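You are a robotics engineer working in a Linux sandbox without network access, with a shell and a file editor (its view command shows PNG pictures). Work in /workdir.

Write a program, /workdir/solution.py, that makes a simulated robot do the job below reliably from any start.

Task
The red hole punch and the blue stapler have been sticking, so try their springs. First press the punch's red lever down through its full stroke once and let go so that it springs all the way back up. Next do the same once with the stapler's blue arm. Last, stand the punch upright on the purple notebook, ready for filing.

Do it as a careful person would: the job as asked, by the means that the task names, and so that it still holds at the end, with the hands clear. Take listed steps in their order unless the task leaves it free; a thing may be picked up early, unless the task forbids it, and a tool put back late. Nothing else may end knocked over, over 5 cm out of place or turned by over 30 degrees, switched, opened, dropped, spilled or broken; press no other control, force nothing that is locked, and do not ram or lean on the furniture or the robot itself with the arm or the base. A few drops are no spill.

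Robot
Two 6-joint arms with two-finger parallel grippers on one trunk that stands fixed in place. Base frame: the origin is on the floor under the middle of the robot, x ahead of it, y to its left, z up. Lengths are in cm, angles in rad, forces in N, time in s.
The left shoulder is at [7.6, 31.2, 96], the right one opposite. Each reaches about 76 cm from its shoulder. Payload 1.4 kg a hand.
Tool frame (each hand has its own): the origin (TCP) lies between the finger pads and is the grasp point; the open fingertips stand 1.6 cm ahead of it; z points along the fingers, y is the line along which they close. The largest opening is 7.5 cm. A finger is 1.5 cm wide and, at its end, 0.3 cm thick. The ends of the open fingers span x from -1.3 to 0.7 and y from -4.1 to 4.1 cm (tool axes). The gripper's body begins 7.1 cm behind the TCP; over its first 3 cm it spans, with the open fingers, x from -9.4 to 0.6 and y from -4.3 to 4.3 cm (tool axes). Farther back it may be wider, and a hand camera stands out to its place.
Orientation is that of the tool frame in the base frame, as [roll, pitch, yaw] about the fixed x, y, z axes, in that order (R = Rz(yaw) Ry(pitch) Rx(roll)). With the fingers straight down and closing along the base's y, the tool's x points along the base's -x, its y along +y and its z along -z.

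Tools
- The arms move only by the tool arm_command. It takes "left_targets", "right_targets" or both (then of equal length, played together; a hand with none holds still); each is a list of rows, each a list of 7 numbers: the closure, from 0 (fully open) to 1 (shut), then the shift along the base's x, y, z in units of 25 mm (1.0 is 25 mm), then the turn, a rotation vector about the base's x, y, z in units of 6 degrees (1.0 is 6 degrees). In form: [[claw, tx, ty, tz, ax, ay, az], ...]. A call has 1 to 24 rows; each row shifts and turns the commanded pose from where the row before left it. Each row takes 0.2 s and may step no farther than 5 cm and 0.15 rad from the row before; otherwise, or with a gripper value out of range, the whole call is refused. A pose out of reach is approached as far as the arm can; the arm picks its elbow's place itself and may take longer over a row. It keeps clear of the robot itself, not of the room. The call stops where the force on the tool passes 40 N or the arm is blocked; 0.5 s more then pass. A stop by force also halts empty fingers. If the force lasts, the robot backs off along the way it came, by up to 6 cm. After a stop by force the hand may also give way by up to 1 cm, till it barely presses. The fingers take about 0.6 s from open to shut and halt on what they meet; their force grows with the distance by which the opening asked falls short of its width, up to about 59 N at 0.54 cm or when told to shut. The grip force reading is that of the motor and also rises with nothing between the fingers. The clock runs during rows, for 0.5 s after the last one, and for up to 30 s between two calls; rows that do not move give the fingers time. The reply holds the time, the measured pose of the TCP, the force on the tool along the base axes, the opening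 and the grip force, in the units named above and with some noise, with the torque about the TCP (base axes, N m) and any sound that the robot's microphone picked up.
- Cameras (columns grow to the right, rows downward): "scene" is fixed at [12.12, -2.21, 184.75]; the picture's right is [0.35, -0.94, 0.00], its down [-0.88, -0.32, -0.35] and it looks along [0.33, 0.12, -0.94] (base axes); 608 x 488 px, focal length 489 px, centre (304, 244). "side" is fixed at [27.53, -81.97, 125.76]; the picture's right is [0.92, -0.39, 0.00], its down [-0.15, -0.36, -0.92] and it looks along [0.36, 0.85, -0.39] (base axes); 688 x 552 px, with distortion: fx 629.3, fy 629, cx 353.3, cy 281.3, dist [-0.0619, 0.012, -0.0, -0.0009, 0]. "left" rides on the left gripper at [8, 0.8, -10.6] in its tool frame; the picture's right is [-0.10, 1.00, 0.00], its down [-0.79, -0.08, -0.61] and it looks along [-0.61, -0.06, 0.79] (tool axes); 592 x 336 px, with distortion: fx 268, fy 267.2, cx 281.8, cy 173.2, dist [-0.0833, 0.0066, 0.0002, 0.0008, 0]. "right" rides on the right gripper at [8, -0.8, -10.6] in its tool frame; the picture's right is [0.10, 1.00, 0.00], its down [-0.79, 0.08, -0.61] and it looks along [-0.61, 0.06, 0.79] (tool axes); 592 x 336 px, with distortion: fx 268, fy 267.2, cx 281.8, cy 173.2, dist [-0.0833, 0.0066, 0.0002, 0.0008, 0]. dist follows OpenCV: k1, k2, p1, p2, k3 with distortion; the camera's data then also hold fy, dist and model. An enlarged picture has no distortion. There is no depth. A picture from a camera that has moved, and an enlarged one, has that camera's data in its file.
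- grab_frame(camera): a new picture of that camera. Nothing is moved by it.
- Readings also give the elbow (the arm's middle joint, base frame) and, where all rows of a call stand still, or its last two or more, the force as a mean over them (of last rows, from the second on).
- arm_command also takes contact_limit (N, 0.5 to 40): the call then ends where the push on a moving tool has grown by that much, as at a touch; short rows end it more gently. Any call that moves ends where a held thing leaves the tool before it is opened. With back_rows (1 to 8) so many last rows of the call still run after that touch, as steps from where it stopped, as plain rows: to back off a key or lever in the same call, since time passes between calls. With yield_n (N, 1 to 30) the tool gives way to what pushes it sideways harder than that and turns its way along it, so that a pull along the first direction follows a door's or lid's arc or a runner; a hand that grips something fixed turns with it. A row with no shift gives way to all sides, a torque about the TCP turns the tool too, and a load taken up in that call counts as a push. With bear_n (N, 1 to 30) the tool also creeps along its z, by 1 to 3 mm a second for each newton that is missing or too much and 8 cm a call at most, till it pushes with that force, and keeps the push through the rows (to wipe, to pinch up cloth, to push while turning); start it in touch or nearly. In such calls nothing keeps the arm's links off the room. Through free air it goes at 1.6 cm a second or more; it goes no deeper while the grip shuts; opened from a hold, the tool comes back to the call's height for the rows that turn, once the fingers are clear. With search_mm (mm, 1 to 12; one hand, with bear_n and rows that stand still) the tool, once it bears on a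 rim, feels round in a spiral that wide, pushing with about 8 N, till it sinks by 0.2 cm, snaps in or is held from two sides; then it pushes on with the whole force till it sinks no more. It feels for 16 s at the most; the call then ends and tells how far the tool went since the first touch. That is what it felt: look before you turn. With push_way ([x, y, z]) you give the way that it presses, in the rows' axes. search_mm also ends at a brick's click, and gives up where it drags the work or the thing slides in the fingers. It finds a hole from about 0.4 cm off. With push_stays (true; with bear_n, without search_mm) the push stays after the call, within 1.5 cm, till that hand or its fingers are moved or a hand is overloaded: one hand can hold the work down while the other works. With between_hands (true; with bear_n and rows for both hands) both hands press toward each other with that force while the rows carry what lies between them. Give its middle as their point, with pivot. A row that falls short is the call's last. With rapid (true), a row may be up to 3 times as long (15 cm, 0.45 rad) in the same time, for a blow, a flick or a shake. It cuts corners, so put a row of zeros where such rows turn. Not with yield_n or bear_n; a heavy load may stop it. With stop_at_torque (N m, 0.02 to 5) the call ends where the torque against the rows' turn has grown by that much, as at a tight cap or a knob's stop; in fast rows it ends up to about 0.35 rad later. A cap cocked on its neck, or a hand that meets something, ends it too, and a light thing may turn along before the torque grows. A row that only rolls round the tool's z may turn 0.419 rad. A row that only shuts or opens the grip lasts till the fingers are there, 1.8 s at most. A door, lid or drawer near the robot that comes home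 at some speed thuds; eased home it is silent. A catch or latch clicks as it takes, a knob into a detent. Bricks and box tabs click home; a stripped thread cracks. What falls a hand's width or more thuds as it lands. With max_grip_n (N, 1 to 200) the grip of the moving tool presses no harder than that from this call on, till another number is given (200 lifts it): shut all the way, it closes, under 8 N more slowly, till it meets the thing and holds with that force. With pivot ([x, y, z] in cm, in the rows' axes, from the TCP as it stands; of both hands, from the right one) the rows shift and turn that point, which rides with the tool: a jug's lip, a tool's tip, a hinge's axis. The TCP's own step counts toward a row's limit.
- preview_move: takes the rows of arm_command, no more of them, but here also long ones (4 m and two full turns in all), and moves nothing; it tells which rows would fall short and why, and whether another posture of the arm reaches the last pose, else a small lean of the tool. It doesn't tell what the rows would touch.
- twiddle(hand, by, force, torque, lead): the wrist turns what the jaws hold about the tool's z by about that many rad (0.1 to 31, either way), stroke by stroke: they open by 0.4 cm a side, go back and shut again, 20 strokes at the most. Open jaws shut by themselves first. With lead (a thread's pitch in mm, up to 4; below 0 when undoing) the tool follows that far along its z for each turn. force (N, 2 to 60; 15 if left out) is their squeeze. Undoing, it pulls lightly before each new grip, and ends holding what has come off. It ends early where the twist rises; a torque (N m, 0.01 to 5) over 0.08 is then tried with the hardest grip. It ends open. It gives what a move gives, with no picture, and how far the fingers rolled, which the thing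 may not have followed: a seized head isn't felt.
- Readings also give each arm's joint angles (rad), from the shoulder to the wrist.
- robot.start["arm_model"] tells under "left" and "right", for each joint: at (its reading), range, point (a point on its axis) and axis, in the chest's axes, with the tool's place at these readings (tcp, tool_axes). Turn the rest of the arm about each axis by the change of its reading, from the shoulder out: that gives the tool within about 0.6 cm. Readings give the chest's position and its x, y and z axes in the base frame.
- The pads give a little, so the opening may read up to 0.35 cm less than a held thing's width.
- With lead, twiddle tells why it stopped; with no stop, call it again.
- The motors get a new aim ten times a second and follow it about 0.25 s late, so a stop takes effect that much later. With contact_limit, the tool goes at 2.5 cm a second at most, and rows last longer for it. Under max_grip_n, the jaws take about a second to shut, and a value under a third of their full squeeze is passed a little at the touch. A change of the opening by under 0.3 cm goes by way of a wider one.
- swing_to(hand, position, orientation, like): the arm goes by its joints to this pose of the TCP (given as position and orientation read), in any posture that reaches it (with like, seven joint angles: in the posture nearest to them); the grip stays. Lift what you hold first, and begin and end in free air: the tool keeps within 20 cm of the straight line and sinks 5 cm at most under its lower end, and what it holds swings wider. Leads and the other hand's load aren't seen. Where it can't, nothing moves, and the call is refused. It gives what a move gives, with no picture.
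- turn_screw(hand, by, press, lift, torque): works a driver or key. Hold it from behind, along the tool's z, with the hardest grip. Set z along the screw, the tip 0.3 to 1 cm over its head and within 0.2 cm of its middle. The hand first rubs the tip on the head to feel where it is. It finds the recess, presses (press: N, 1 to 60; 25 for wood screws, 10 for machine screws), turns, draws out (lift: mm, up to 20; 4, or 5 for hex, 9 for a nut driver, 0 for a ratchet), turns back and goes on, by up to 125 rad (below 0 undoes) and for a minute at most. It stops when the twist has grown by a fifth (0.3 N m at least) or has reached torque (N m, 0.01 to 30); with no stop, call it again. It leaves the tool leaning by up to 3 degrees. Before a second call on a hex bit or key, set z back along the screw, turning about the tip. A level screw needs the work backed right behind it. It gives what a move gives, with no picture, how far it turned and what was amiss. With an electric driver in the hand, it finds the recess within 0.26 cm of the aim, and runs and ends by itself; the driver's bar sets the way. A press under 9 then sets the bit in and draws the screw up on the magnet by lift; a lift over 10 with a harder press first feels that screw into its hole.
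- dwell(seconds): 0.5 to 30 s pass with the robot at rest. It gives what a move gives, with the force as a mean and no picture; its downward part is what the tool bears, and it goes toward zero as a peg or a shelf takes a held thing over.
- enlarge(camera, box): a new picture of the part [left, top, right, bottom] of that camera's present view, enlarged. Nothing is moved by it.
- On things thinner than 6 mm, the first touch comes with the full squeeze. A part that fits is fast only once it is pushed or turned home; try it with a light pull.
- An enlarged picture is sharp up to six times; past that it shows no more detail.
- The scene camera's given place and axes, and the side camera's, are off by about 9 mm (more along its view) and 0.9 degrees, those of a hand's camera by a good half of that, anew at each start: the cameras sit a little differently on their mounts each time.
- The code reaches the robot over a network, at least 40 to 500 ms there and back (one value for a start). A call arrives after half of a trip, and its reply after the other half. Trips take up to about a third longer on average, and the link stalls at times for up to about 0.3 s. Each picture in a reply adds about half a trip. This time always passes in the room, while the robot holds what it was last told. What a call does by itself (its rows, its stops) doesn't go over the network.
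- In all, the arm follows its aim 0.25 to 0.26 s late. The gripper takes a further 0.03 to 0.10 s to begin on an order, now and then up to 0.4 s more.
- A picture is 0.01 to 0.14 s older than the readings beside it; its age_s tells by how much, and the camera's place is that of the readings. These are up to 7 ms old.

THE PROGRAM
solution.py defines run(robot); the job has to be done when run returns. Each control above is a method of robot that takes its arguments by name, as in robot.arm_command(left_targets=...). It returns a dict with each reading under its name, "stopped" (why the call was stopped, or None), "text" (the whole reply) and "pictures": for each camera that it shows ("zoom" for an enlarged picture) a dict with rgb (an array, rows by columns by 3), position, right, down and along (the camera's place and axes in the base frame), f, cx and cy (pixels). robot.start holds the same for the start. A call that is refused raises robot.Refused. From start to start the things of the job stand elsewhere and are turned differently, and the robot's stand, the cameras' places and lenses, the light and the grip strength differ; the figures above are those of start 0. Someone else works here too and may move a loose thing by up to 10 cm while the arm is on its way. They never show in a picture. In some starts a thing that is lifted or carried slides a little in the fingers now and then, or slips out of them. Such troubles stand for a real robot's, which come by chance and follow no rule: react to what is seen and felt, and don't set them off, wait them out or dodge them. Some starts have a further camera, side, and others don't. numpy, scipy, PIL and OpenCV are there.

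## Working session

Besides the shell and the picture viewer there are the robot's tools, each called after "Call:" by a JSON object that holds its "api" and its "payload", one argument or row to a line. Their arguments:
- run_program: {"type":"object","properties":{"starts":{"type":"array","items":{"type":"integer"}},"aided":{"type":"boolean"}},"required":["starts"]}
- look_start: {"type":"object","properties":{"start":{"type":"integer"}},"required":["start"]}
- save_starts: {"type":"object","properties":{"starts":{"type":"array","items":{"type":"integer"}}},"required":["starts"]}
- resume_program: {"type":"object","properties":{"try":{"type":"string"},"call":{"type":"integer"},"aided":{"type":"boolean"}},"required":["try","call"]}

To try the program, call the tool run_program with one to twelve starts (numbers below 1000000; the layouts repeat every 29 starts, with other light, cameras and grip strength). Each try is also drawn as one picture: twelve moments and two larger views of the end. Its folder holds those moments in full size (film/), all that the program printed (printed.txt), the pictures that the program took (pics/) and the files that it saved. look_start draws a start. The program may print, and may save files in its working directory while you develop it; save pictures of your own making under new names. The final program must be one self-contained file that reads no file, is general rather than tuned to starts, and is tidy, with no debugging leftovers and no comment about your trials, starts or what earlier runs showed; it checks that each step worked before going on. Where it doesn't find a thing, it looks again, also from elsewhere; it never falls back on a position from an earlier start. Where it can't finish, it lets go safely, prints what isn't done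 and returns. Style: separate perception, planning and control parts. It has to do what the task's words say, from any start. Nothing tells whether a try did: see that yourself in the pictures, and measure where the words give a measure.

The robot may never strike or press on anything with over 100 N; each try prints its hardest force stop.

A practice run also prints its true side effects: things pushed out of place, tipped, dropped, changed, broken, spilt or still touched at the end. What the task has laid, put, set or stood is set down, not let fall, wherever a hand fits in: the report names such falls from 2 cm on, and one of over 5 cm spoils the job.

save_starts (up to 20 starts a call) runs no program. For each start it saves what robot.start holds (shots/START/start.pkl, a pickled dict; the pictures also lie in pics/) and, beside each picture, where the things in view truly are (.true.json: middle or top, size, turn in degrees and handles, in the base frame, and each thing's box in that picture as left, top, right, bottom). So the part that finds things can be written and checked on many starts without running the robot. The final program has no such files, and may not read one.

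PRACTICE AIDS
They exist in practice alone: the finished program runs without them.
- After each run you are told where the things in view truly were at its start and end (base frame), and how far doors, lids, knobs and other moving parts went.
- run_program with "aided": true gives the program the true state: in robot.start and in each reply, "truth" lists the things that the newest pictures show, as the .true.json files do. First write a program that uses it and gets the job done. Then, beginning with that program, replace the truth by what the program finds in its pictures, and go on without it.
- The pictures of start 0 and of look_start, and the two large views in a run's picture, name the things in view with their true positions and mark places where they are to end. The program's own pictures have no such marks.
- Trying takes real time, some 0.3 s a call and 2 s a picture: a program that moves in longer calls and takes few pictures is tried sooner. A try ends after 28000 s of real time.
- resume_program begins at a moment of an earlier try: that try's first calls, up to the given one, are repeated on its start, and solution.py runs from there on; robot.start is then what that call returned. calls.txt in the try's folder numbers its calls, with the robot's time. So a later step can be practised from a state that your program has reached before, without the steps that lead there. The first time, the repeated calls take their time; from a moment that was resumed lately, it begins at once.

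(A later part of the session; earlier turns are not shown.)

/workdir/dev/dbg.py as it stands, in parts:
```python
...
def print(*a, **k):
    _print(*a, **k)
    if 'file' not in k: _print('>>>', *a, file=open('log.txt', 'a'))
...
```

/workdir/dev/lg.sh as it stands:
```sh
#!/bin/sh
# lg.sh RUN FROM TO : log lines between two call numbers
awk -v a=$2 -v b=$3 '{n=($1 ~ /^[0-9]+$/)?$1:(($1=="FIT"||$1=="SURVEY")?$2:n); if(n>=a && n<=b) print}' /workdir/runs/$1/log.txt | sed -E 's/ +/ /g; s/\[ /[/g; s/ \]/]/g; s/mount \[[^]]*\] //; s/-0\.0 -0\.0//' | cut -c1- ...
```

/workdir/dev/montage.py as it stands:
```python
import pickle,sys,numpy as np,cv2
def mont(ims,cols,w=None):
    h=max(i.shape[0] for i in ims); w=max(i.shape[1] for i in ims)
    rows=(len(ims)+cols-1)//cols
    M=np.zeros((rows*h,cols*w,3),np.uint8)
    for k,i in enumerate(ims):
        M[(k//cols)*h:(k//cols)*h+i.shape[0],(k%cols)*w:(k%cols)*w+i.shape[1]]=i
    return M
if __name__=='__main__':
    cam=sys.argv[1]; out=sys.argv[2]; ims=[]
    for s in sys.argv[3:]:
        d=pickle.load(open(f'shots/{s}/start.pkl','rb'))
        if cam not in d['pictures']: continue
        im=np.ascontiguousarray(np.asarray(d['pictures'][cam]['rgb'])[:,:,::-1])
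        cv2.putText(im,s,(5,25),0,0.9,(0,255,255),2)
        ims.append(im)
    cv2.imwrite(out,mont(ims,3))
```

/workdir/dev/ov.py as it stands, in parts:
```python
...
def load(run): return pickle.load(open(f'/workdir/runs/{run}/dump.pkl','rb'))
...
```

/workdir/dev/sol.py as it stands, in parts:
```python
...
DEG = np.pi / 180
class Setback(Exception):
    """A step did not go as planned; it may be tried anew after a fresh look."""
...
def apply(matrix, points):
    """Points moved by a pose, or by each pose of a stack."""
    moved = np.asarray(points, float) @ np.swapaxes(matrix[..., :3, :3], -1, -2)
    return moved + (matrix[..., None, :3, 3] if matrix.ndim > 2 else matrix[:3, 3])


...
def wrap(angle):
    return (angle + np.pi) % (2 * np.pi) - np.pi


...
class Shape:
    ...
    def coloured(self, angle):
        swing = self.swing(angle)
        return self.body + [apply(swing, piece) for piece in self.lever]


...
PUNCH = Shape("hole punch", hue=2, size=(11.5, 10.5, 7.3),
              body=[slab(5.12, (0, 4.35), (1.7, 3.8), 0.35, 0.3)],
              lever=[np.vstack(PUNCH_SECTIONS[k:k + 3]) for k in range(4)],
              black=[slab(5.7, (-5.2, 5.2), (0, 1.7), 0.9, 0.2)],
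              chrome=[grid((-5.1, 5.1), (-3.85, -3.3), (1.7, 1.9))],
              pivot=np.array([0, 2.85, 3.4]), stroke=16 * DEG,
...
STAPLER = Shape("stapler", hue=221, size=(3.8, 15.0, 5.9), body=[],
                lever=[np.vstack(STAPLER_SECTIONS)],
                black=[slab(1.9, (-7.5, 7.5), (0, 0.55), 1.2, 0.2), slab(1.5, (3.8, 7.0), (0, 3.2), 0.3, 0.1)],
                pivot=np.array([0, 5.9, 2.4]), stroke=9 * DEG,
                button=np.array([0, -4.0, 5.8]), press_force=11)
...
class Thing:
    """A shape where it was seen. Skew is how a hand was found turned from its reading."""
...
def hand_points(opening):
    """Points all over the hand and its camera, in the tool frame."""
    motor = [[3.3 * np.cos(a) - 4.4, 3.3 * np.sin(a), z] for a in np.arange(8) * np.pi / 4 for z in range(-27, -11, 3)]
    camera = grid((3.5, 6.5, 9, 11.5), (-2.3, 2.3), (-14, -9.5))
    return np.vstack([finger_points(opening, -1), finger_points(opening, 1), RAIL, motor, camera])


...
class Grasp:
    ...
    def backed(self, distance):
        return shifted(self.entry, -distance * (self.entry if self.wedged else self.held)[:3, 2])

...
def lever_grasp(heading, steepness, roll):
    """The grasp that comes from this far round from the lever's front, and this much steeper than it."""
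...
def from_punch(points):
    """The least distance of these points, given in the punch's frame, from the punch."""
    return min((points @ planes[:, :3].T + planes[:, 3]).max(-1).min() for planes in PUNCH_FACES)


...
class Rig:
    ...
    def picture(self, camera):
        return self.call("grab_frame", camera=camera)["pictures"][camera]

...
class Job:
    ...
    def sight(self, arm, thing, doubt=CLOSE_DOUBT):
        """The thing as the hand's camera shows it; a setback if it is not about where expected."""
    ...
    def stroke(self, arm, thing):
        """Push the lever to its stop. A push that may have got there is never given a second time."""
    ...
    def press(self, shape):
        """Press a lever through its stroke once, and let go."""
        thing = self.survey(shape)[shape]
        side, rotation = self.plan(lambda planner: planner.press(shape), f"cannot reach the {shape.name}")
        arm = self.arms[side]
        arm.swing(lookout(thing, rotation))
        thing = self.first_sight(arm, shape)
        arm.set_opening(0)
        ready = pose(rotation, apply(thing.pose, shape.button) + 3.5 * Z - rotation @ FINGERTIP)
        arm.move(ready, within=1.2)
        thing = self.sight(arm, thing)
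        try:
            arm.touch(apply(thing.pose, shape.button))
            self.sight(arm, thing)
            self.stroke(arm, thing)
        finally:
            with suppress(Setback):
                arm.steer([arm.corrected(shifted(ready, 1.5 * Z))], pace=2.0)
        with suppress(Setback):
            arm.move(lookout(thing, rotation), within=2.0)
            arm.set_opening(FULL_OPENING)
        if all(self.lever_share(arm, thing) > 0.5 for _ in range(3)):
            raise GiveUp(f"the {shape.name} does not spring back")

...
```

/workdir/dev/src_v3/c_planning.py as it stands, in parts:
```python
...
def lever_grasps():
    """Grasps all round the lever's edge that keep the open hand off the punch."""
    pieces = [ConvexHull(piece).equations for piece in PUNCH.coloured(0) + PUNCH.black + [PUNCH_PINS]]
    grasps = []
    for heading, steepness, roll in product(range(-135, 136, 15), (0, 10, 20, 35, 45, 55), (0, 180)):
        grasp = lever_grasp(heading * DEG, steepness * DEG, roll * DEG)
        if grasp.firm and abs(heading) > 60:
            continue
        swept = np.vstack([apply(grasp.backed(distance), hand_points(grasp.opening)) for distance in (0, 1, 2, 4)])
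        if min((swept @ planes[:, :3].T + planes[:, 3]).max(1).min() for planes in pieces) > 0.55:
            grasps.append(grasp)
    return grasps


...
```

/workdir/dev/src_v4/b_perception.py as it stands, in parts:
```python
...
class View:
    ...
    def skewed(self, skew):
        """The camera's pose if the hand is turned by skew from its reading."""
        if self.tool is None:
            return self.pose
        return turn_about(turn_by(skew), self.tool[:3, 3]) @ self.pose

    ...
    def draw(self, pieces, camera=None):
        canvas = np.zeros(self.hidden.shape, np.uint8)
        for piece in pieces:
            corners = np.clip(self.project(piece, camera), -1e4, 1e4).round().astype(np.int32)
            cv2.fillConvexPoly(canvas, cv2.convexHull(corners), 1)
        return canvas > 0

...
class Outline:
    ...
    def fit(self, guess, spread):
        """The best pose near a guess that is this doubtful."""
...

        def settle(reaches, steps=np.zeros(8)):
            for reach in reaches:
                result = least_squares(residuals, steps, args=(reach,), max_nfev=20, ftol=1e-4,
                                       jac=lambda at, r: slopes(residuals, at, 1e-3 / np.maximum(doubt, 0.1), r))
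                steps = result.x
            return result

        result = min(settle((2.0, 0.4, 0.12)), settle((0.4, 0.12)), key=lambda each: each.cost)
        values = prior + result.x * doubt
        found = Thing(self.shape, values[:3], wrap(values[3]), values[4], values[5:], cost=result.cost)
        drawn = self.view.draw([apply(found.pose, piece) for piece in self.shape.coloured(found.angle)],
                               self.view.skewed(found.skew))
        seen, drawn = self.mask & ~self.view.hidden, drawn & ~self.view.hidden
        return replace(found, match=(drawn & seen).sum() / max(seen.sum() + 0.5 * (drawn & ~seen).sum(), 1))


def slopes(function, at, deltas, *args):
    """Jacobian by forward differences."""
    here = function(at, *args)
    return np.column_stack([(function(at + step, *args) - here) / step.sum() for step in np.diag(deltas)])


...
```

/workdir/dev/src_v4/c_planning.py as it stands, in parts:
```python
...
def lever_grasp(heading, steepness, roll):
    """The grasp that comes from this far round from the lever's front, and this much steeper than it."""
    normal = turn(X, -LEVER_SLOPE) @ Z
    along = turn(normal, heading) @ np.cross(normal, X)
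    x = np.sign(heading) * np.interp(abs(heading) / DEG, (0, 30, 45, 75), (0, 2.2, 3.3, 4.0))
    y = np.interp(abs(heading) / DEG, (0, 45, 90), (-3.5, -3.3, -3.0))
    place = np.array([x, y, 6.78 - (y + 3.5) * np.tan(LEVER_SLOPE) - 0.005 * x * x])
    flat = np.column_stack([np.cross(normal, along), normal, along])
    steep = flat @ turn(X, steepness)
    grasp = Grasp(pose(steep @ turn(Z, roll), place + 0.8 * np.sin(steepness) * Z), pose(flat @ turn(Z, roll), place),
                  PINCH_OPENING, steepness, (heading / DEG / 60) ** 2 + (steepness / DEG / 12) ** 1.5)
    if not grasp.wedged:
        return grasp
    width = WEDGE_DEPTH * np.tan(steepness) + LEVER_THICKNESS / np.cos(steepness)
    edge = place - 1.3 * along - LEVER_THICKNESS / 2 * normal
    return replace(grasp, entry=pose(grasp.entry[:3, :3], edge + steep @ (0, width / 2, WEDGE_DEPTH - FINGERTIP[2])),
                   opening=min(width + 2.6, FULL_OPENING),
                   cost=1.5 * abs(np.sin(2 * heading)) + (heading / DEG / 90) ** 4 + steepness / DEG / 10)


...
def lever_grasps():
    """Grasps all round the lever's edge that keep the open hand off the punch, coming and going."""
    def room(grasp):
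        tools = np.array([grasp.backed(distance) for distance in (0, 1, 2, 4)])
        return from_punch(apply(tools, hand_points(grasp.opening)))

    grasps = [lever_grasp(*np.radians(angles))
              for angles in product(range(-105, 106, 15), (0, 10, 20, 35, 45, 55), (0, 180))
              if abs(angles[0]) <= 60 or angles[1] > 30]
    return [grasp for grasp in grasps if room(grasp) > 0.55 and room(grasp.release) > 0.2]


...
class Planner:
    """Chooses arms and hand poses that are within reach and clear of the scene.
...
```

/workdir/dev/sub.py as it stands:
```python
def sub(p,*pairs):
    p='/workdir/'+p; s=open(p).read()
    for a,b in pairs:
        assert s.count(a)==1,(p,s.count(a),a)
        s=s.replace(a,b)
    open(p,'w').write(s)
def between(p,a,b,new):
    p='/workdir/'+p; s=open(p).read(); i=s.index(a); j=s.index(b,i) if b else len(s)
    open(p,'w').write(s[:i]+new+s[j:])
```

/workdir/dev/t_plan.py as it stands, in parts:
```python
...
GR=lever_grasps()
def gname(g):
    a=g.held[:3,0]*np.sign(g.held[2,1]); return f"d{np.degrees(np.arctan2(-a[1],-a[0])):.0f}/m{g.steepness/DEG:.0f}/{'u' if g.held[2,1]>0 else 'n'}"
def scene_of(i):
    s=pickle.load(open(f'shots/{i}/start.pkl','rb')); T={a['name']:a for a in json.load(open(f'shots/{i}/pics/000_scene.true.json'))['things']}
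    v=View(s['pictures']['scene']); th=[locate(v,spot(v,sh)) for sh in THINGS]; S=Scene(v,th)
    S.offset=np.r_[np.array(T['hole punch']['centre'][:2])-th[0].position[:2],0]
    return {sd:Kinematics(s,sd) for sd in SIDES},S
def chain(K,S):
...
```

```bash
cd /workdir && head -40 runs/025_start37/log.txt | cut -c1-230
```

```text
  1 l swing -> [22.1  52.07 99.93] F [2.9 3.1 2.6] w 7.49 sl75 P[63.4, 27.3, 81.9] y-61 t0 -0.0 -0.0 
  2 r [0.   0.   8.04] -> [ 39.51 -30.1   96.06] F [-0.8  0.1 -2.2] w 7.49 sl89 P[63.4, 27.3, 81.9] y-61 t0 -0.0 -0.0 
  3 r swing -> [ 22.17 -52.34  99.98] F [ 3.7 -2.8  2.1] w 7.49 sl75 P[63.4, 27.3, 81.9] y-61 t0 -0.0 -0.0 
SURVEY 5 hole punch [61.96 27.   79.99] y-61 m0.99; stapler [57.72  9.86 80.  ] y-90 m0.98; notebook [ 53.99 -21.73  79.96] y103 m0.98; off [0. 0. 0.] front [-0.01 45.63]
PLAN left slope 60 y_z 0.00
  6 l swing -> [51.14 27.82 94.31] F [-7.6 -0.3 -2.3] w 7.49 sl60 P[63.4, 27.3, 81.9] y-61 t0 -0.0 -0.0 
FIT 7 hole punch [64.16 28.05 79.59] yaw -57.7 ang 0.0 skew [-1.12 -0.01  1.34] m 0.95 c 20 mount [-0.93  0.1   0.33] d [ 2.2   1.05 -0.41] ERR [ 0.76  0.75 -0.41] 3.3
  8 l [0. 0. 0.] -> [51.24 27.81 94.23] F [-1.7 -0.6 -0.3] w 0.0 sl60 P[63.4, 27.3, 81.9] y-61 t0 -0.0 -0.0 
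  9 l [ 9.84 -1.14 -2.83] -> [61.1  27.04 91.61] F [-12.4   0.3  -3.3] w 0.0 sl60 P[63.4, 27.3, 81.9] y-61 t0 -0.0 -0.0 
FIT 10 hole punch [65.24 28.31 79.04] yaw -58.4 ang 0.0 skew [ 2.43 -0.51  1.69] m 0.72 c 63 mount [-0.93  0.1   0.33] d [ 1.08  0.26 -0.55] ERR [ 1.84  1.01 -0.96] 2.6
  11 l [ 0.73 -0.06 -0.8 ] -> [61.81 26.88 90.81] F [-10.1   1.1  -2.1] w 0.0 sl60 P[63.4, 27.3, 81.9] y-61 t0 -0.0 -0.0 
  12 l [ 0.23  0.06 -0.8 ] -> [61.97 26.87 90.02] F [-9.6  0.8 -1.6] w 0.0 sl60 P[63.4, 27.3, 81.9] y-61 t0 -0.0 -0.0 
  13 l [ 0.13  0.06 -0.8 ] -> [62.45 26.86 89.87] F [-1.7  0.6  1.5] w 0.0 sl59 P[63.4, 27.3, 81.9] y-61 t0 -0.0 -0.0 
  14 l [-0.22  0.07 -0.8 ] -> [62.35 26.91 88.29] F [8.1 0.  2.3] w 0.0 sl60 P[63.4, 27.3, 81.9] y-61 t0 -0.0 -0.0 
  15 l [-0.15  0.03 -0.8 ] -> [63.   26.91 88.02] F [ 9.7 -0.4  2.8] w 0.0 sl58 P[63.4, 27.3, 81.9] y-61 t0 -0.0 -0.0 
FIT 16 hole punch [63.79 27.1  79.77] yaw -58.1 ang 0.0 skew [-0.8   1.23  1.86] m 0.97 c 66 mount [-0.93  0.1   0.33] d [-1.45 -1.21  0.73] ERR [ 0.39 -0.2  -0.23] 2.9
  17 l [-0.06  0.01 -1.43] -> [63.17 26.98 87.86] F [-1.9  0.2  3.2] w 0.0 sl57 P[63.4, 27.3, 81.9] y-61 t0 -0.0 -0.0 
  18 l [-0.64  0.11 -1.51] -> [63.48 27.1  87.68] F [2.3 0.5 5.1] w 0.0 sl57 P[63.4, 27.3, 81.9] y-61 t0 -0.0 -0.0 
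  19 l [-0.55  0.17 -1.52] -> [64.04 27.56 87.18] F [ 2.6 -0.4  5.2] w 0.0 sl57 P[63.4, 27.3, 81.9] y-61 t0 -0.0 -0.0 
  20 l [ 0.5  -0.59 10.13] -> [60.92 26.92 91.7 ] F [ 8.6  0.6 -0.6] w 0.0 sl60 P[63.3, 27.3, 81.9] y-61 t0 -0.0 -0.0 
>>> Trying again: the fingers came off the hole punch
  21 l [0.  0.  4.8] -> [61.05 26.91 98.16] F [-9.9  1.1 -2.6] w 0.0 sl58 P[63.3, 27.3, 81.9] y-61 t0 -0.0 -0.0 
  22 l swing -> [22.09 52.25 99.95] F [3.  1.8 2.1] w 0.0 sl75 P[63.3, 27.3, 81.9] y-61 t0 -0.0 -0.0 
  23 l [0. 0. 0.] -> [22.08 52.09 99.9 ] F [1.3 1.5 0.8] w 7.49 sl75 P[63.3, 27.3, 81.9] y-61 t0 -0.0 -0.0 
SURVEY 25 hole punch [64.07 28.03 79.99] y-61 m0.99; stapler [59.93 10.91 80.  ] y-90 m0.98; notebook [ 56.19 -20.68  79.96] y102 m0.98; off [2.2  1.05 0.  ] front [-0.01 45.63]
PLAN left slope 60 y_z 0.00
  26 l swing -> [53.15 28.62 94.39] F [-4.2 -1.4 -0.4] w 7.49 sl60 P[63.3, 27.3, 81.9] y-61 t0 -0.0 -0.0 
FIT 27 hole punch [63.87 27.88 79.34] yaw -56.9 ang 0.0 skew [-1.37  0.92  1.47] m 0.96 c 24 mount [-0.88  0.13  0.39] d [-0.2  -0.15 -0.65] ERR [ 0.57  0.58 -0.66] 4.1
  28 l [0. 0. 0.] -> [53.24 28.6  94.27] F [-4.8 -0.6 -1. ] w 0.0 sl60 P[63.3, 27.3, 81.9] y-61 t0 -0.0 -0.0 
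  29 l [ 7.57 -2.14 -3.11] -> [61.   26.83 91.3 ] F [-14.2   1.6  -3.1] w 0.0 sl59 P[63.3, 27.3, 81.9] y-61 t0 -0.0 -0.0 
FIT 30 hole punch [63.57 27.13 79.75] yaw -57.5 ang 0.0 skew [-1.14  1.14  2.01] m 0.98 c 42 mount [-0.88  0.13  0.39] d [-0.3  -0.75  0.41] ERR [ 0.27 -0.17 -0.25] 3.5
  31 l [-0.38 -0.76 -0.2 ] -> [60.59 26.07 90.53] F [6.2 0.  1. ] w 0.0 sl60 P[63.3, 27.3, 81.9] y-61 t0 -0.0 -0.0 
  32 l [-0.07 -0.23 -0.8 ] -> [60.5  25.88 89.87] F [4.4 0.5 1.6] w 0.0 sl60 P[63.3, 27.3, 81.9] y-61 t0 -0.0 -0.0 
  33 l [-0.01 -0.1  -0.8 ] -> [60.44 25.69 89.12] F [3.1 0.3 1. ] w 0.0 sl60 P[63.3, 27.3, 81.9] y-61 t0 -0.0 -0.0 
  34 l [ 0.03  0.03 -0.8 ] -> [60.69 25.69 88.82] F [3.6 0.2 2.1] w 0.0 sl59 P[63.3, 27.3, 81.9] y-61 t0 -0.0 -0.0 
FIT 35 hole punch [63.64 27.16 79.68] yaw -57.1 ang 0.0 skew [-1.25  1.17  2.06] m 0.97 c 40 mount [-0.88  0.13  0.39] d [ 0.08  0.03 -0.06] ERR [ 0.34 -0.14 -0.32] 3.9
  36 l [-1.04  0.25 -1.6 ] -> [60.67 25.7  88.76] F [-1.4  1.   3.4] w 0.0 sl59 P[63.3, 27.3, 81.9] y-61 t0 -0.0 -0.0 
  37 l [-0.83  0.07 -1.31] -> [60.48 25.7  88.25] F [-6.1 -0.4  4.2] w 0.0 sl60 P[63.3, 27.3, 81.9] y-61 t0 4.0 -0.0 
  38 l [-0.57  0.03 -0.98] -> [60.33 25.6  87.96] F [7.3 0.2 8.7] w 0.0 sl60 P[63.3, 27.3, 81.9] y-61 t0 6.9 -0.0 
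  39 l [-1.03 -0.03 -1.45] -> [60.14 25.5  87.49] F [-2.2  0.1  9.3] w 0.0 sl60 P[63.3, 27.3, 81.9] y-61 t0 10.3 -0.0 
```

```bash
cd /workdir && cat dev/ov.py dev/t_refit.py && python3 dev/ov.py 025_start37:7,10,16,30
```

```text
"""ov.py RUN [n...] : overlays of the hand-camera fits (refit with the current code if REFIT=1)"""
import sys,pickle,os; sys.path.insert(0,'/workdir/dev')
from sol import *
from montage import mont
np.set_printoptions(precision=2,suppress=True,linewidth=200)
SH={s.name:s for s in THINGS}
def load(run): return pickle.load(open(f'/workdir/runs/{run}/dump.pkl','rb'))
def overlay(v,f,tag,ol=None):
    im=(255*np.clip(v.rgb,0,1)**.7)[:,:,::-1].astype(np.uint8).copy()
    im[v.hidden]=im[v.hidden]*.7+np.array([60,0,0])
    if f is not None:
        cam=v.skewed(f.skew)
        for pieces,col in ((f.shape.coloured(f.angle),(0,255,0)),(f.shape.black,(255,255,0))):
            m=v.draw([apply(f.pose,p) for p in pieces],cam)
            cv2.drawContours(im,cv2.findContours(m.astype(np.uint8),cv2.RETR_LIST,cv2.CHAIN_APPROX_NONE)[0],-1,col,1)
    if ol is not None:
        for p in ol.coloured.astype(int): cv2.circle(im,tuple(p.tolist()),1,(0,255,255),-1)
        for p in ol.black.astype(int): cv2.circle(im,tuple(p.tolist()),1,(255,0,255),-1)
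    cv2.putText(im,tag,(3,14),0,.5,(0,255,255),1); return im
if __name__=='__main__':
    ims=[]
    for arg in sys.argv[1:]:
        run,ns=arg.split(':'); D=load(run)
        for n in map(int,ns.split(',')):
            v=View(*D['views'][n]); fs=[f for f in D['fits'] if f['n']==n]
            if not fs: ims.append(overlay(v,None,f'{run} {n}')); continue
            r=fs[-1]; sh=SH[r['name']]; g=Thing(sh,*r['guess']); ol=Outline(v,sh,g.position)
            f=ol.fit(g,r['spread']) if os.environ.get('REFIT') else Thing(sh,*r['found'])
            ims.append(overlay(v,f,f'{run} {n} ang {f.angle/DEG:.1f}',ol))
    cv2.imwrite('/workdir/dev/m1.png',mont(ims,min(len(ims),2 if len(ims)<5 else 3)))
"""refit all logged hand-camera fits with the current code; report the ones that changed or are poor"""
import sys,glob; sys.path.insert(0,'/workdir/dev')
from ov import *
from multiprocessing import Pool
def one(run):
    D=load(run); out=[]; seen=set(); load_=None
    for r in D['fits']:
        sh=SH[r['name']]; key=(r['n'],r['name'],round(r['guess'][2],2))
        if key in seen or r['true'] is None: continue
        seen.add(key); v=View(*D['views'][r['n']]); g=Thing(sh,*r['guess'])
        if sh is NOTEBOOK: v=v.without(load_)
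        f=Outline(v,sh,g.position).fit(g,r['spread']); load_=f; old=Thing(sh,*r['found'])
        out.append((run,r['n'],sh.name,f.match,np.linalg.norm(f.position-old.position),f.position-r['true'][0],old.position-r['true'][0],f.angle/DEG,old.angle/DEG))
    return out
if __name__=='__main__':
    runs=[d.split('/')[-1] for p in sys.argv[1:] for d in sorted(glob.glob(f'/workdir/runs/{p}*'))]
    R=sum(Pool(4).map(one,runs),[])
    for o in R:
        if o[3]<.85 or o[4]>.5 or abs(o[7]-o[8])>2: print(o[0],o[1],o[2],f'm{o[3]:.2f} new',o[5].round(1),'old',o[6].round(1),f'ang {o[7]:.1f}/{o[8]:.1f}')
    print(len(R),'median change',np.median([o[4] for o in R]))
```

View /workdir/dev/m1.png

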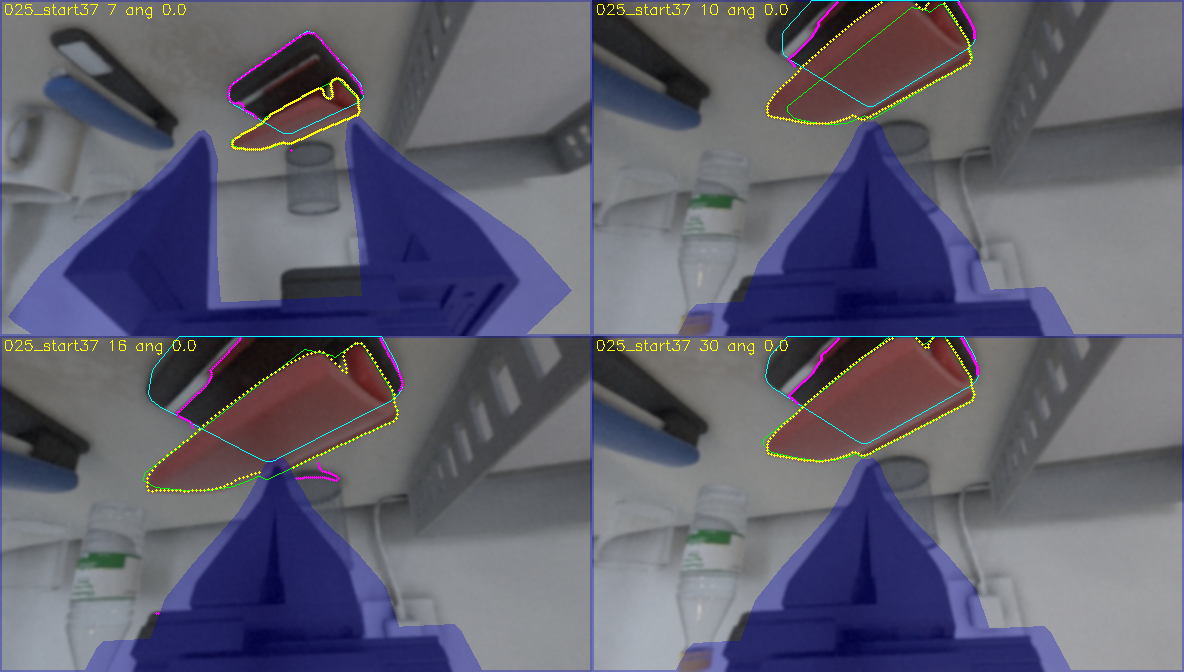

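```bash
cd /workdir && cat dev/sub.py && python3 - <<'E'
import sys; sys.path.insert(0,'dev')
from sub import *
between('src/b_perception.py','        def settle(reaches','def slopes(function', '''        def settle(reaches, steps=np.zeros(8)):
            for reach in reaches:
                result = least_squares(residuals, steps, args=(reach,), max_nfev=20, ftol=1e-4,
                                       jac=lambda at, r: slopes(residuals, at, 1e-3 / np.maximum(doubt, 0.1), r))
                steps = result.x
            return self.judged(prior + steps * doubt, result.cost)

        return min(map(settle, ((2.0, 0.4, 0.12), (2.0, 0.12), (0.4, 0.12))), key=lambda fit: fit.cost)

    def judged(self, values, cost):
        """The thing at these values, with how well it covers its colour in the picture."""
        found = Thing(self.shape, values[:3], wrap(values[3]), values[4], values[5:])
        drawn = self.view.draw([apply(found.pose, piece) for piece in self.shape.coloured(found.angle)],
                               self.view.skewed(found.skew))
        seen, drawn = self.mask & ~self.view.hidden, drawn & ~self.view.hidden
        match = (drawn & seen).sum() / max(seen.sum() + 0.5 * (drawn & ~seen).sum(), 1)
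        return replace(found, match=match, cost=cost + 200 * (1 - match))


''')
E
grep -n "def slopes" src/b_perception.py; sh dev/build.sh dev/dbg.py; time python3 dev/t_refit.py 025 022 021 2>&1 | tail -40
```

```text
def sub(p,*pairs):
    p='/workdir/'+p; s=open(p).read()
    for a,b in pairs:
        assert s.count(a)==1,(p,s.count(a),a)
        s=s.replace(a,b)
    open(p,'w').write(s)
def between(p,a,b,new):
    p='/workdir/'+p; s=open(p).read(); i=s.index(a); j=s.index(b,i) if b else len(s)
    open(p,'w').write(s[:i]+new+s[j:])
186:def slopes(function, at, deltas, *args):
025_start37 10 hole punch m0.98 new [ 0.2 -0.2 -0.1] old [ 1.8  1.  -1. ] ang 0.0/0.0
025_start38 26 hole punch m0.50 new [ 0.1  0.1 -0.2] old [ 0.1  0.2 -0.2] ang 5.3/2.7
025_start38 64 hole punch m0.80 new [0.  0.3 0.2] old [0.  0.3 0.2] ang 0.0/0.0
025_start40 62 hole punch m0.82 new [0.5 0.4 0.2] old [0.5 0.4 0.3] ang -0.0/-0.0
025_start42 61 hole punch m0.76 new [-0.3  0.4  0.6] old [-0.3  0.4  0.6] ang -0.0/-0.0
025_start42 63 hole punch m0.75 new [-0.3  0.3  0.8] old [-0.3  0.3  0.8] ang -0.0/-0.0
022_start0 27 hole punch m0.97 new [ 0.6 -0.1 -0.8] old [ 0.6 -0.1 -0.8] ang 0.6/12.5
022_start1 90 hole punch m0.66 new [-0.9  1.   2.2] old [-0.9  1.   2.2] ang -0.0/-0.0
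022_start10 99 hole punch m0.81 new [0.2 0.8 0.9] old [0.2 0.8 0.9] ang -0.0/-0.0
022_start3 77 hole punch m0.85 new [-0.4 -0.2  1. ] old [-0.4 -0.2  1. ] ang -0.0/-0.0
022_start7 96 hole punch m0.82 new [-0.   0.2  0.4] old [-0.   0.1  0.3] ang 0.0/0.0
301 median change 0.0
real	1m25.923s
user	2m29.071s
sys	0m1.853s
```

```bash
cd /workdir && REFIT=1 python3 dev/ov.py 025_start42:59,61,63 025_start38:64 025_start40:62 022_start1:90; sh dev/lg.sh 025_start42 54 70 200
```

```text
 54 l swing -> [22.17 52.45 99.97] F [2.3 2.5 2.5] w 7.5 sl75 P[54.3, 20.7, 81.9] y-71 t0  
SURVEY 56 hole punch [54.42 21.1 79.98] y-70 m0.98; stapler [59.36 10.65 80.] y-89 m0.97; notebook [59.32 -18.74 79.98] y95 m0.99; off [1.38 1.08 0.] front [-0.01 46.]
PLAN right d0/m0/n final [59.32 -18.74 81.28] yaw -120 h 16.4
 57 r swing -> [44.96 17.86 97.54] F [-1.6 -2.5 2.8] w 7.5 sl13 P[54.3, 20.7, 81.9] y-71 t0  
FIT 58 hole punch [54.23 20.74 80.55] yaw -69.7 ang -0.0 skew [0.28 1.08 1.99] m 0.98 c 19 d [-0.19 -0.37 0.57] ERR [-0.07 0.04 0.55] 1.3
 59 r [0. 0. 0.] -> [44.96 17.88 97.65] F [-1.3 -2.6 1.5] w 4.2 sl13 P[54.3, 20.7, 81.9] y-71 t0  
 60 r [0.05 -0.56 -8.86] -> [45.04 17.36 88.97] F [-2.4 -5. 3.9] w 4.2 sl12 P[54.3, 20.7, 81.9] y-71 t0  
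FIT 61 hole punch [54.02 21.08 80.61] yaw -69.6 ang -0.0 skew [0.5 1.07 1.74] m 0.76 c 50 d [-0.21 0.34 0.06] ERR [-0.28 0.38 0.61] 1.4
 62 r [2.23 1.22 -0.73] -> [47.07 18.26 88.15] F [-4.6 -9.3 1.8] w 4.2 sl12 P[54.3, 20.7, 81.9] y-71 t0  
FIT 63 hole punch [53.98 21.03 80.76] yaw -69.6 ang -0.0 skew [0.55 0.49 1.89] m 0.75 c 63 d [-0.04 -0.05 0.15] ERR [-0.32 0.33 0.76] 1.4
 64 r [3.63 1.55 -0.61] -> [50.82 19.92 87.76] F [-6.5 -11.8 4.1] w 4.2 sl13 P[54.3, 20.7, 81.9] y-71 t0  
 65 r [0. 0. 0.] -> [50.79 19.92 87.38] F [-3.9 -5.6 2.3] w 0.93 sl13 P[54.3, 20.7, 81.9] y-71 t0 0.3 -0.0 
 66 r [0. 0. 5.] -> [50.59 19.62 88.21] F [3.4 6. -6.1] w 0.91 sl17 P[53.9, 20.2, 82.3] y-71 t3 (far_down 2 side 2)  
 67 r [0. 0. 0.] -> [50.59 19.62 88.2] F [3.4 6. -5.7] w 0.91 sl17 P[53.9, 20.2, 82.3] y-71 t3 (far_down 2 side 2)  
 68 r [0.11 0.19 15.64] -> [51.23 20.51 102.41] F [-1.4 -3.3 -5.8] w 0.91 sl15 P[54.6, 21.3, 96.6] y-71 t1 (far_down 1 side 1)  
 69 r [-0.53 -0.7 1.43] -> [50.89 19.76 103.73] F [9.3 16.4 -2.1] w 0.91 sl13 P[54.5, 20.6, 97.9] y-72 t1 (far_down -1 side 0)  
 70 r [5.4 -36.75 -0.67] -> [56.43 -16.76 105.35] F [6.1 4.7 -3.9] w 0.91 sl9 P[60.2, -18.9, 100.4] y-121 t6 (far_down -5 side -1)  Traceback (most recent call last):
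  File "/workdir/dev/ov.py", line 25, in <module>
    v=View(*D['views'][n]); fs=[f for f in D['fits'] if f['n']==n]
            ~~~~~~~~~~^^^
KeyError: 59
```

View /workdir/dev/m1.png

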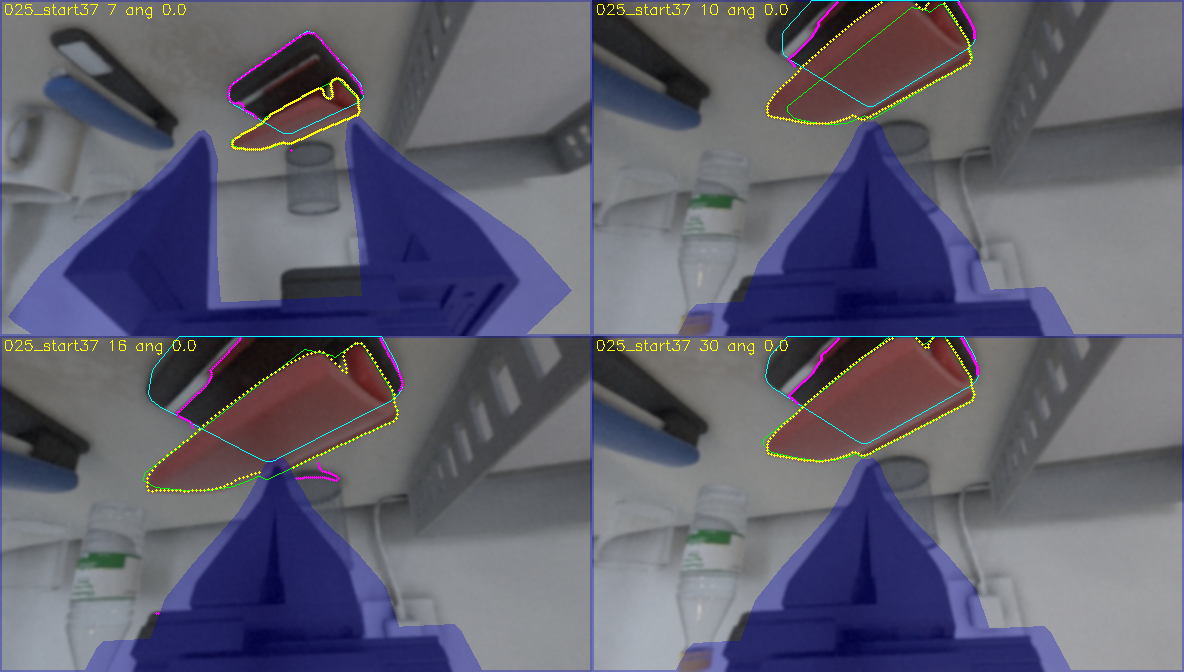

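```bash
cd /workdir && REFIT=1 python3 dev/ov.py 025_start42:58,61,63 025_start38:64 025_start40:62 022_start1:90
```

```text
(no output)
```

View /workdir/dev/m1.png

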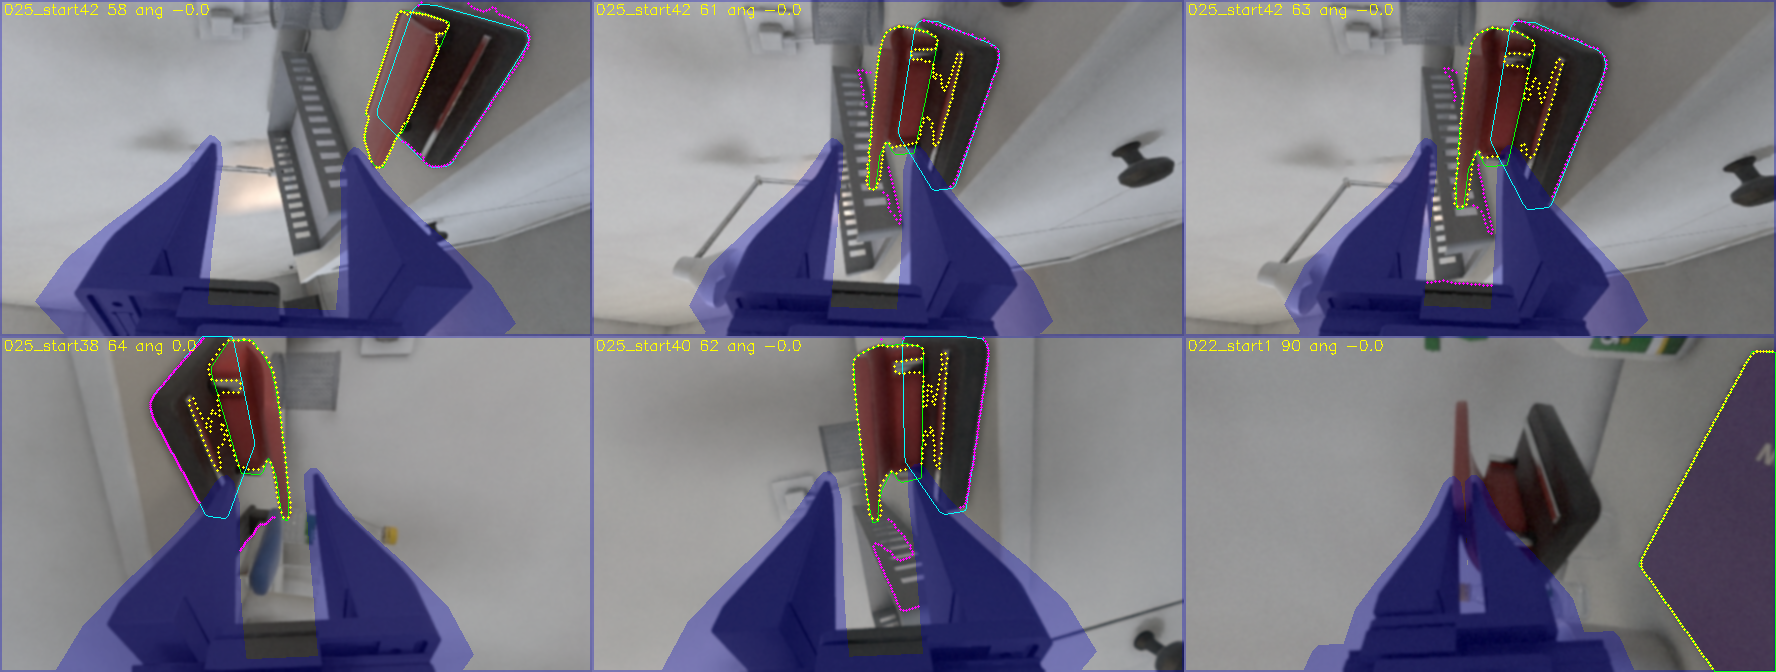

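```bash
cd /workdir && for d in runs/022_* runs/025_* runs/021_*; do python3 - $d <<'E'
import sys,pickle,numpy as np
np.set_printoptions(precision=1,suppress=True)
D=pickle.load(open(sys.argv[1]+'/dump.pkl','rb')); F=D['fits']; o=[]
for a,b in zip(F,F[1:]):
    if b['spread'][3]>1e-3 and a['spread'][3]<1e-3: o.append(f"{a['name'][:4]} {a['found'][0]-a['guess'][0]}")
print(sys.argv[1][5:],*o)
E
done
```

```text
022_start0 hole [ 0.2 -0.1 -0.1] stap [-0.  -0.1  0. ]
022_start1 hole [-0.1 -0.3 -0. ] stap [-0.1 -0.1 -0.1]
022_start10 hole [ 0.  -0.4  0. ] stap [-0.1  0.   0.1]
022_start12 hole [0.1 0.  0. ] stap [-0.1 -0.1 -0.3]
022_start3 hole [-0.  -0.2  0. ] stap [-0.  -0.1  0. ]
022_start7 hole [-0.1 -0.1  0.1] stap [ 0.  -0.  -0.1]
025_start33 hole [ 0.1 -0.1  0. ] stap [ 0.  -0.1 -0.1]
025_start34 hole [-0.  -0.1 -0.2] stap [-0.1 -0.2 -0.1]
025_start35 hole [-0.  -0.1  0. ] stap [-0.1 -0.1  0. ]
025_start37 hole [ 0.1  0.  -0.1] stap [-0.1 -0.1 -0.1]
025_start38 hole [-0. -0. -0.] stap [-0.1  0.1 -0.2]
025_start40 hole [ 0.2 -0.3 -0. ] stap [-0.1 -0.1 -0. ]
025_start42 hole [ 0.  -0.1 -0.1] stap [-0.  -0.1 -0.1]
025_start43 hole [ 0.1 -0.  -0.1] stap [-0.  -0.  -0.3]
021_start2 hole [ 0.1 -0.3  0.1] stap [ 0.2 -0.1 -0.5]
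```

```bash
cd /workdir && cat dev/t_plan.py && cat dev/t_why.py && python3 - <<'E'
import sys; sys.path.insert(0,'dev')
from sub import *
sub('src/e_task.py',("""            self.sight(arm, thing)
            self.stroke(arm, thing)""","""            if np.linalg.norm((apply(self.sight(arm, thing).pose, shape.button) - arm.tip)[:2]) > 1.3:
                raise Setback(f"the fingers are not on the right spot of the {shape.name}")
            self.stroke(arm, thing)"""))
E
sh dev/build.sh dev/dbg.py; python3 - <<'E'
import sys; sys.path.insert(0,'/workdir/dev')
from sol import *
def room(grasp):
    tools = np.array([grasp.backed(distance) for distance in (0, 1, 2, 4)])
    return from_punch(apply(tools, hand_points(grasp.opening)))
for h in (90,105,120,135,150):
    for m in (0,10,20,35,45,55):
        print(h,m,[(round(room(g),2),round(room(g.release),2)) for g in (lever_grasp(*np.radians((h,m,r))) for r in (0,180))])
E
```

```text
import sys,pickle,json,glob,time; sys.path.insert(0,'dev')
from sol import *
np.set_printoptions(precision=1,suppress=True,linewidth=200)
GR=lever_grasps()
def gname(g):
    a=g.held[:3,0]*np.sign(g.held[2,1]); return f"d{np.degrees(np.arctan2(-a[1],-a[0])):.0f}/m{g.steepness/DEG:.0f}/{'u' if g.held[2,1]>0 else 'n'}"
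def scene_of(i):
    s=pickle.load(open(f'shots/{i}/start.pkl','rb')); T={a['name']:a for a in json.load(open(f'shots/{i}/pics/000_scene.true.json'))['things']}
    v=View(s['pictures']['scene']); th=[locate(v,spot(v,sh)) for sh in THINGS]; S=Scene(v,th)
    S.offset=np.r_[np.array(T['hole punch']['centre'][:2])-th[0].position[:2],0]
    return {sd:Kinematics(s,sd) for sd in SIDES},S
def chain(K,S):
    out=[]; keep=S.things[PUNCH]
    for k in range(5):
        t=Planner(K,GR,S,lambda:0).transfer()
        if not t and (p:=Planner(K,GR,S,lambda:0).push()):
            tips=apply(p.way,[FINGERTIP])[:,0]; corner=np.sign(tips[0]-3*unit(p.way[0][:3,2]*(1,1,0)))*(5.7,5.2,0); sense=np.sign(np.cross(tips[0],tips[-1]-tips[0])[2])
            g=S[PUNCH].pose@turn_about(turn(Z,sense*PUSH_TURNS[-1]),-corner); S.things[PUNCH]=Thing(PUNCH,g[:3,3]-S.offset,yaw_of(g))
            out.append(f"push {p.side[0]} {corner[:2]} s{np.degrees(np.arcsin(-p.way[0][2,2])):.0f}/{p.way[0][2,1]:.1f} ->{g[:2,3]} b{wrap(yaw_of(g)+np.pi/2)/DEG:.0f}"); continue
        if not t: out.append('NONE'); break
        g=t.goal; yaw=np.arctan2(g[1,0],g[0,0]); fin=g[2,3]>81
        rows=sum(int(np.ceil(max(np.linalg.norm(gap(a,b)[0])/4.5,np.linalg.norm(gap(a,b)[1])/0.145))) for a,b in zip(t.way[1:],t.way[2:]))
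        out.append(f"{t.side[0]} {gname(t.grasp)} ->"+('NB' if fin else f"{g[:2,3]}")+f" b{wrap(yaw+np.pi/2)/DEG:.0f} h{t.way[-1][2,3]-86.7:.0f}"+(f' rows{rows}' if rows>20 else ''))
        if fin: break
        S.things[PUNCH]=Thing(PUNCH,g[:3,3]-S.offset,yaw)
    S.things[PUNCH]=keep
    return ' | '.join(out)
if __name__=='__main__':
    print(len(GR),' '.join(gname(g) for g in GR if g.held[0,3]>=0))
    for g in GR: assert np.abs((g.tilt(g.steepness)@g.held)[:3,:3]-g.entry[:3,:3]).max()<1e-6
    for i in (list(map(int,sys.argv[1:])) or range(1,15)):
        K,S=scene_of(i); t0=time.time(); P=Planner(K,GR,S,lambda:0); o=[]
        for sh in (PUNCH,STAPLER):
            r=P.press(sh); o.append(r and f"{r[0][0]}{np.degrees(np.arcsin(-r[1][2,2])):.0f}/{np.degrees(np.arcsin(r[1][2,1])):.0f}")
        t1=time.time(); p=S[PUNCH]
        print(i,*o,p.position[:2],f'b{wrap(p.yaw+np.pi/2)/DEG:.0f}:',chain(K,S),f'{t1-t0:.1f}s {time.time()-t1:.1f}s')
import sys; sys.path.insert(0,'dev')
from t_plan import *
i=int(sys.argv[1]); K,S=scene_of(i)
if len(sys.argv)>2: S.things[PUNCH]=replace(S.things[PUNCH],yaw=(float(sys.argv[2])-90)*DEG)
P=Planner(K,GR,S,lambda:0); start=S[PUNCH].pose
print('punch',S[PUNCH].position,'book',S[NOTEBOOK].position,'stapler',S[STAPLER].position)
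bare,bc=P.bare_places(); print(len(bare),np.unique(bare[:,:2,3].round(),axis=0).tolist())
onward=np.full(len(bare),np.inf)
for sd,g in product(SIDES,GR):
    if g.steepness<15*DEG:
        c=P.best_place(sd,g)[0]
        if c<np.inf: onward=np.minimum(onward,c+P.grasp_costs(sd,g,bare))
print('ready',(onward<np.inf).sum(),sorted(set(np.round([wrap(yaw_of(b)+np.pi/2)/DEG for b in bare[onward<np.inf]]))))
for sd,g in product(SIDES,GR):
    p=P.grasp_costs(sd,g,start[None])[0]
    if p<np.inf:
        c,goal=P.best_place(sd,g); r=P.grasp_costs(sd,g.release,bare)
        print(sd,gname(g),f'pick {p:.1f} place {c:.1f}', 'route',goal is not None and P.route(sd,g,goal) is not None,'bare',(r<np.inf).sum(),'both',((r+onward)<np.inf).sum())
if 0:
  for sd,g in product(SIDES,GR):
    T=np.array([start@g.entry,start@g.backed(STANDOFF),start@g.hover]); ang,room=K[sd].solve(T); cl=P.clearance(apply(T,hand_points(g.opening)),(STAPLER,NOTEBOOK))
    if room.min()>-3: print(sd,gname(g),room,cl,ang[room.argmin()])
print(K['left'].limits)
90 0 [(np.float64(0.39), np.float64(0.39)), (np.float64(1.5), np.float64(1.36))]
90 10 [(np.float64(0.74), np.float64(0.39)), (np.float64(1.22), np.float64(1.36))]
90 20 [(np.float64(0.88), np.float64(0.39)), (np.float64(1.07), np.float64(1.36))]
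90 35 [(np.float64(0.93), np.float64(0.39)), (np.float64(1.02), np.float64(1.36))]
90 45 [(np.float64(0.9), np.float64(0.39)), (np.float64(0.9), np.float64(1.36))]
90 55 [(np.float64(0.73), np.float64(0.39)), (np.float64(0.73), np.float64(1.36))]
105 0 [(np.float64(0.02), np.float64(-0.01)), (np.float64(1.37), np.float64(1.18))]
105 10 [(np.float64(0.03), np.float64(-0.01)), (np.float64(1.21), np.float64(1.18))]
105 20 [(np.float64(0.33), np.float64(-0.01)), (np.float64(1.05), np.float64(1.18))]
105 35 [(np.float64(0.75), np.float64(-0.01)), (np.float64(1.04), np.float64(1.18))]
105 45 [(np.float64(0.7), np.float64(-0.01)), (np.float64(0.89), np.float64(1.18))]
105 55 [(np.float64(0.49), np.float64(-0.01)), (np.float64(0.78), np.float64(1.18))]
120 0 [(np.float64(-0.66), np.float64(-0.81)), (np.float64(1.14), np.float64(1.03))]
120 10 [(np.float64(-0.64), np.float64(-0.81)), (np.float64(1.09), np.float64(1.03))]
120 20 [(np.float64(-0.25), np.float64(-0.81)), (np.float64(0.67), np.float64(1.03))]
120 35 [(np.float64(-0.18), np.float64(-0.81)), (np.float64(0.69), np.float64(1.03))]
120 45 [(np.float64(-0.03), np.float64(-0.81)), (np.float64(0.76), np.float64(1.03))]
120 55 [(np.float64(0.01), np.float64(-0.81)), (np.float64(0.68), np.float64(1.03))]
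135 0 [(np.float64(-0.79), np.float64(-0.98)), (np.float64(0.59), np.float64(0.46))]
135 10 [(np.float64(-1.03), np.float64(-0.98)), (np.float64(0.71), np.float64(0.46))]
135 20 [(np.float64(-0.92), np.float64(-0.98)), (np.float64(0.48), np.float64(0.46))]
135 35 [(np.float64(-0.33), np.float64(-0.98)), (np.float64(0.36), np.float64(0.46))]
135 45 [(np.float64(-0.2), np.float64(-0.98)), (np.float64(0.26), np.float64(0.46))]
135 55 [(np.float64(-0.17), np.float64(-0.98)), (np.float64(0.16), np.float64(0.46))]
150 0 [(np.float64(-0.87), np.float64(-0.97)), (np.float64(0.0), np.float64(0.0))]
150 10 [(np.float64(-1.03), np.float64(-0.97)), (np.float64(0.26), np.float64(0.0))]
150 20 [(np.float64(-0.84), np.float64(-0.97)), (np.float64(0.01), np.float64(0.0))]
150 35 [(np.float64(-0.29), np.float64(-0.97)), (np.float64(-0.05), np.float64(0.0))]
150 45 [(np.float64(-0.27), np.float64(-0.97)), (np.float64(-0.17), np.float64(0.0))]
150 55 [(np.float64(-0.35), np.float64(-0.97)), (np.float64(-0.19), np.float64(0.0))]
```

```bash
cd /workdir && python3 - <<'E'
import sys; sys.path.insert(0,'dev')
from sub import *
sub('src/c_planning.py',("(0, 45, 90), (-3.5, -3.3, -3.0))","(0, 45, 90, 105, 135), (-3.5, -3.3, -3.0, -3.0, -3.6))"),("range(-105, 106, 15)","range(-135, 136, 15)"))
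E
sh dev/build.sh dev/dbg.py; cat > dev/t_yaws2.py <<'E'
import sys; sys.path.insert(0,'dev')
from t_plan import *
from multiprocessing import Pool
Planner.push=lambda self:None
def one(i):
    K,S=scene_of(i); p=S.things[PUNCH]; o=[f'start {i} {S[PUNCH].position} stapler {S[STAPLER].position}']
    for b in (-180,-160,-140,-120,120,140,160):
        S.things[PUNCH]=replace(p,yaw=(b-90)*DEG); o.append(f'   {b} {chain(K,S)}')
    return '\n'.join(o)
print(' '.join(gname(g) for g in GR if g.held[0,3]>=0))
for s in Pool(2).imap(one,map(int,sys.argv[1:])): print(s,flush=True)
E
time python3 dev/t_yaws2.py 2 5 6 7 10 13
```

```text
d-0/m0/u d0/m0/n d-0/m10/u d0/m10/n d-0/m20/u d0/m20/n d-0/m35/u d0/m35/n d-0/m45/u d0/m45/n d-0/m55/u d0/m55/n d15/m0/u d15/m0/n d15/m10/u d15/m10/n d15/m20/u d15/m20/n d15/m35/u d15/m35/n d15/m45/u d15/m45/n d15/m55/u d15/m55/n d29/m0/u d29/m0/n d29/m10/u d29/m10/n d29/m20/u d29/m20/n d29/m35/n d29/m45/n d29/m55/n d44/m0/u d44/m0/n d44/m10/u d44/m10/n d44/m20/u d44/m20/n d44/m35/u d44/m35/n d44/m45/u d44/m45/n d44/m55/u d44/m55/n d59/m0/u d59/m0/n d59/m10/u d59/m10/n d59/m20/u d59/m20/n d59/m35/u d59/m35/n d59/m45/u d59/m45/n d59/m55/u d59/m55/n d75/m35/u d75/m35/n d75/m45/u d75/m45/n d75/m55/u d75/m55/n d90/m35/u d90/m35/n d90/m45/u d90/m45/n d90/m55/u d90/m55/n d105/m35/n d105/m45/n d105/m55/n d121/m35/n d121/m45/n d121/m55/n
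start 2 [66.7 22.7 80. ] stapler [64.1  9.9 80. ]
   -180 NONE
   -160 NONE
   -140 NONE
   -120 l d90/m45/n ->NB b-110 h16
   120 l d-105/m55/u ->NB b50 h16
   140 NONE
   160 NONE
start 5 [61.5 31.5 80. ] stapler [64.1 15.  80. ]
   -180 NONE
   -160 NONE
   -140 NONE
   -120 l d121/m35/n ->NB b-150 h16
   120 l d-59/m35/u ->NB b10 h16
   140 l d-90/m45/u ->NB b30 h16
   160 l d-105/m45/u ->NB b70 h16
start 6 [52.  19.6 80. ] stapler [58.9  5.  80. ]
   -180 NONE
   -160 NONE
   -140 NONE
   -120 l d105/m45/n ->NB b-120 h16
   120 r d-59/m10/n ->NB b30 h16
   140 l d-90/m45/u ->NB b50 h16
   160 l d-121/m55/u ->NB b80 h16
start 7 [69.2 24.6 80. ] stapler [63.9  4.9 80. ]
   -180 NONE
   -160 NONE
   -140 NONE
   -120 NONE
   120 NONE
   140 NONE
   160 NONE
start 10 [66.7 17.7 80. ] stapler [59.2  5.  80. ]
   -180 NONE
   -160 NONE
   -140 NONE
   -120 l d90/m55/n ->NB b-100 h16
   120 l d-121/m55/u ->NB b80 h16
   140 NONE
   160 NONE
start 13 [54.3 20.7 80. ] stapler [58.9 10.  80. ]
   -180 NONE
   -160 l d90/m35/n ->NB b-100 h16
   -140 l d75/m45/n ->NB b-100 h16
   -120 l d44/m35/n ->NB b-50 h16
   120 r d-75/m35/n ->NB b40 h16
   140 NONE
   160 NONE
real	0m49.156s
user	1m28.025s
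sys	0m0.482s
```

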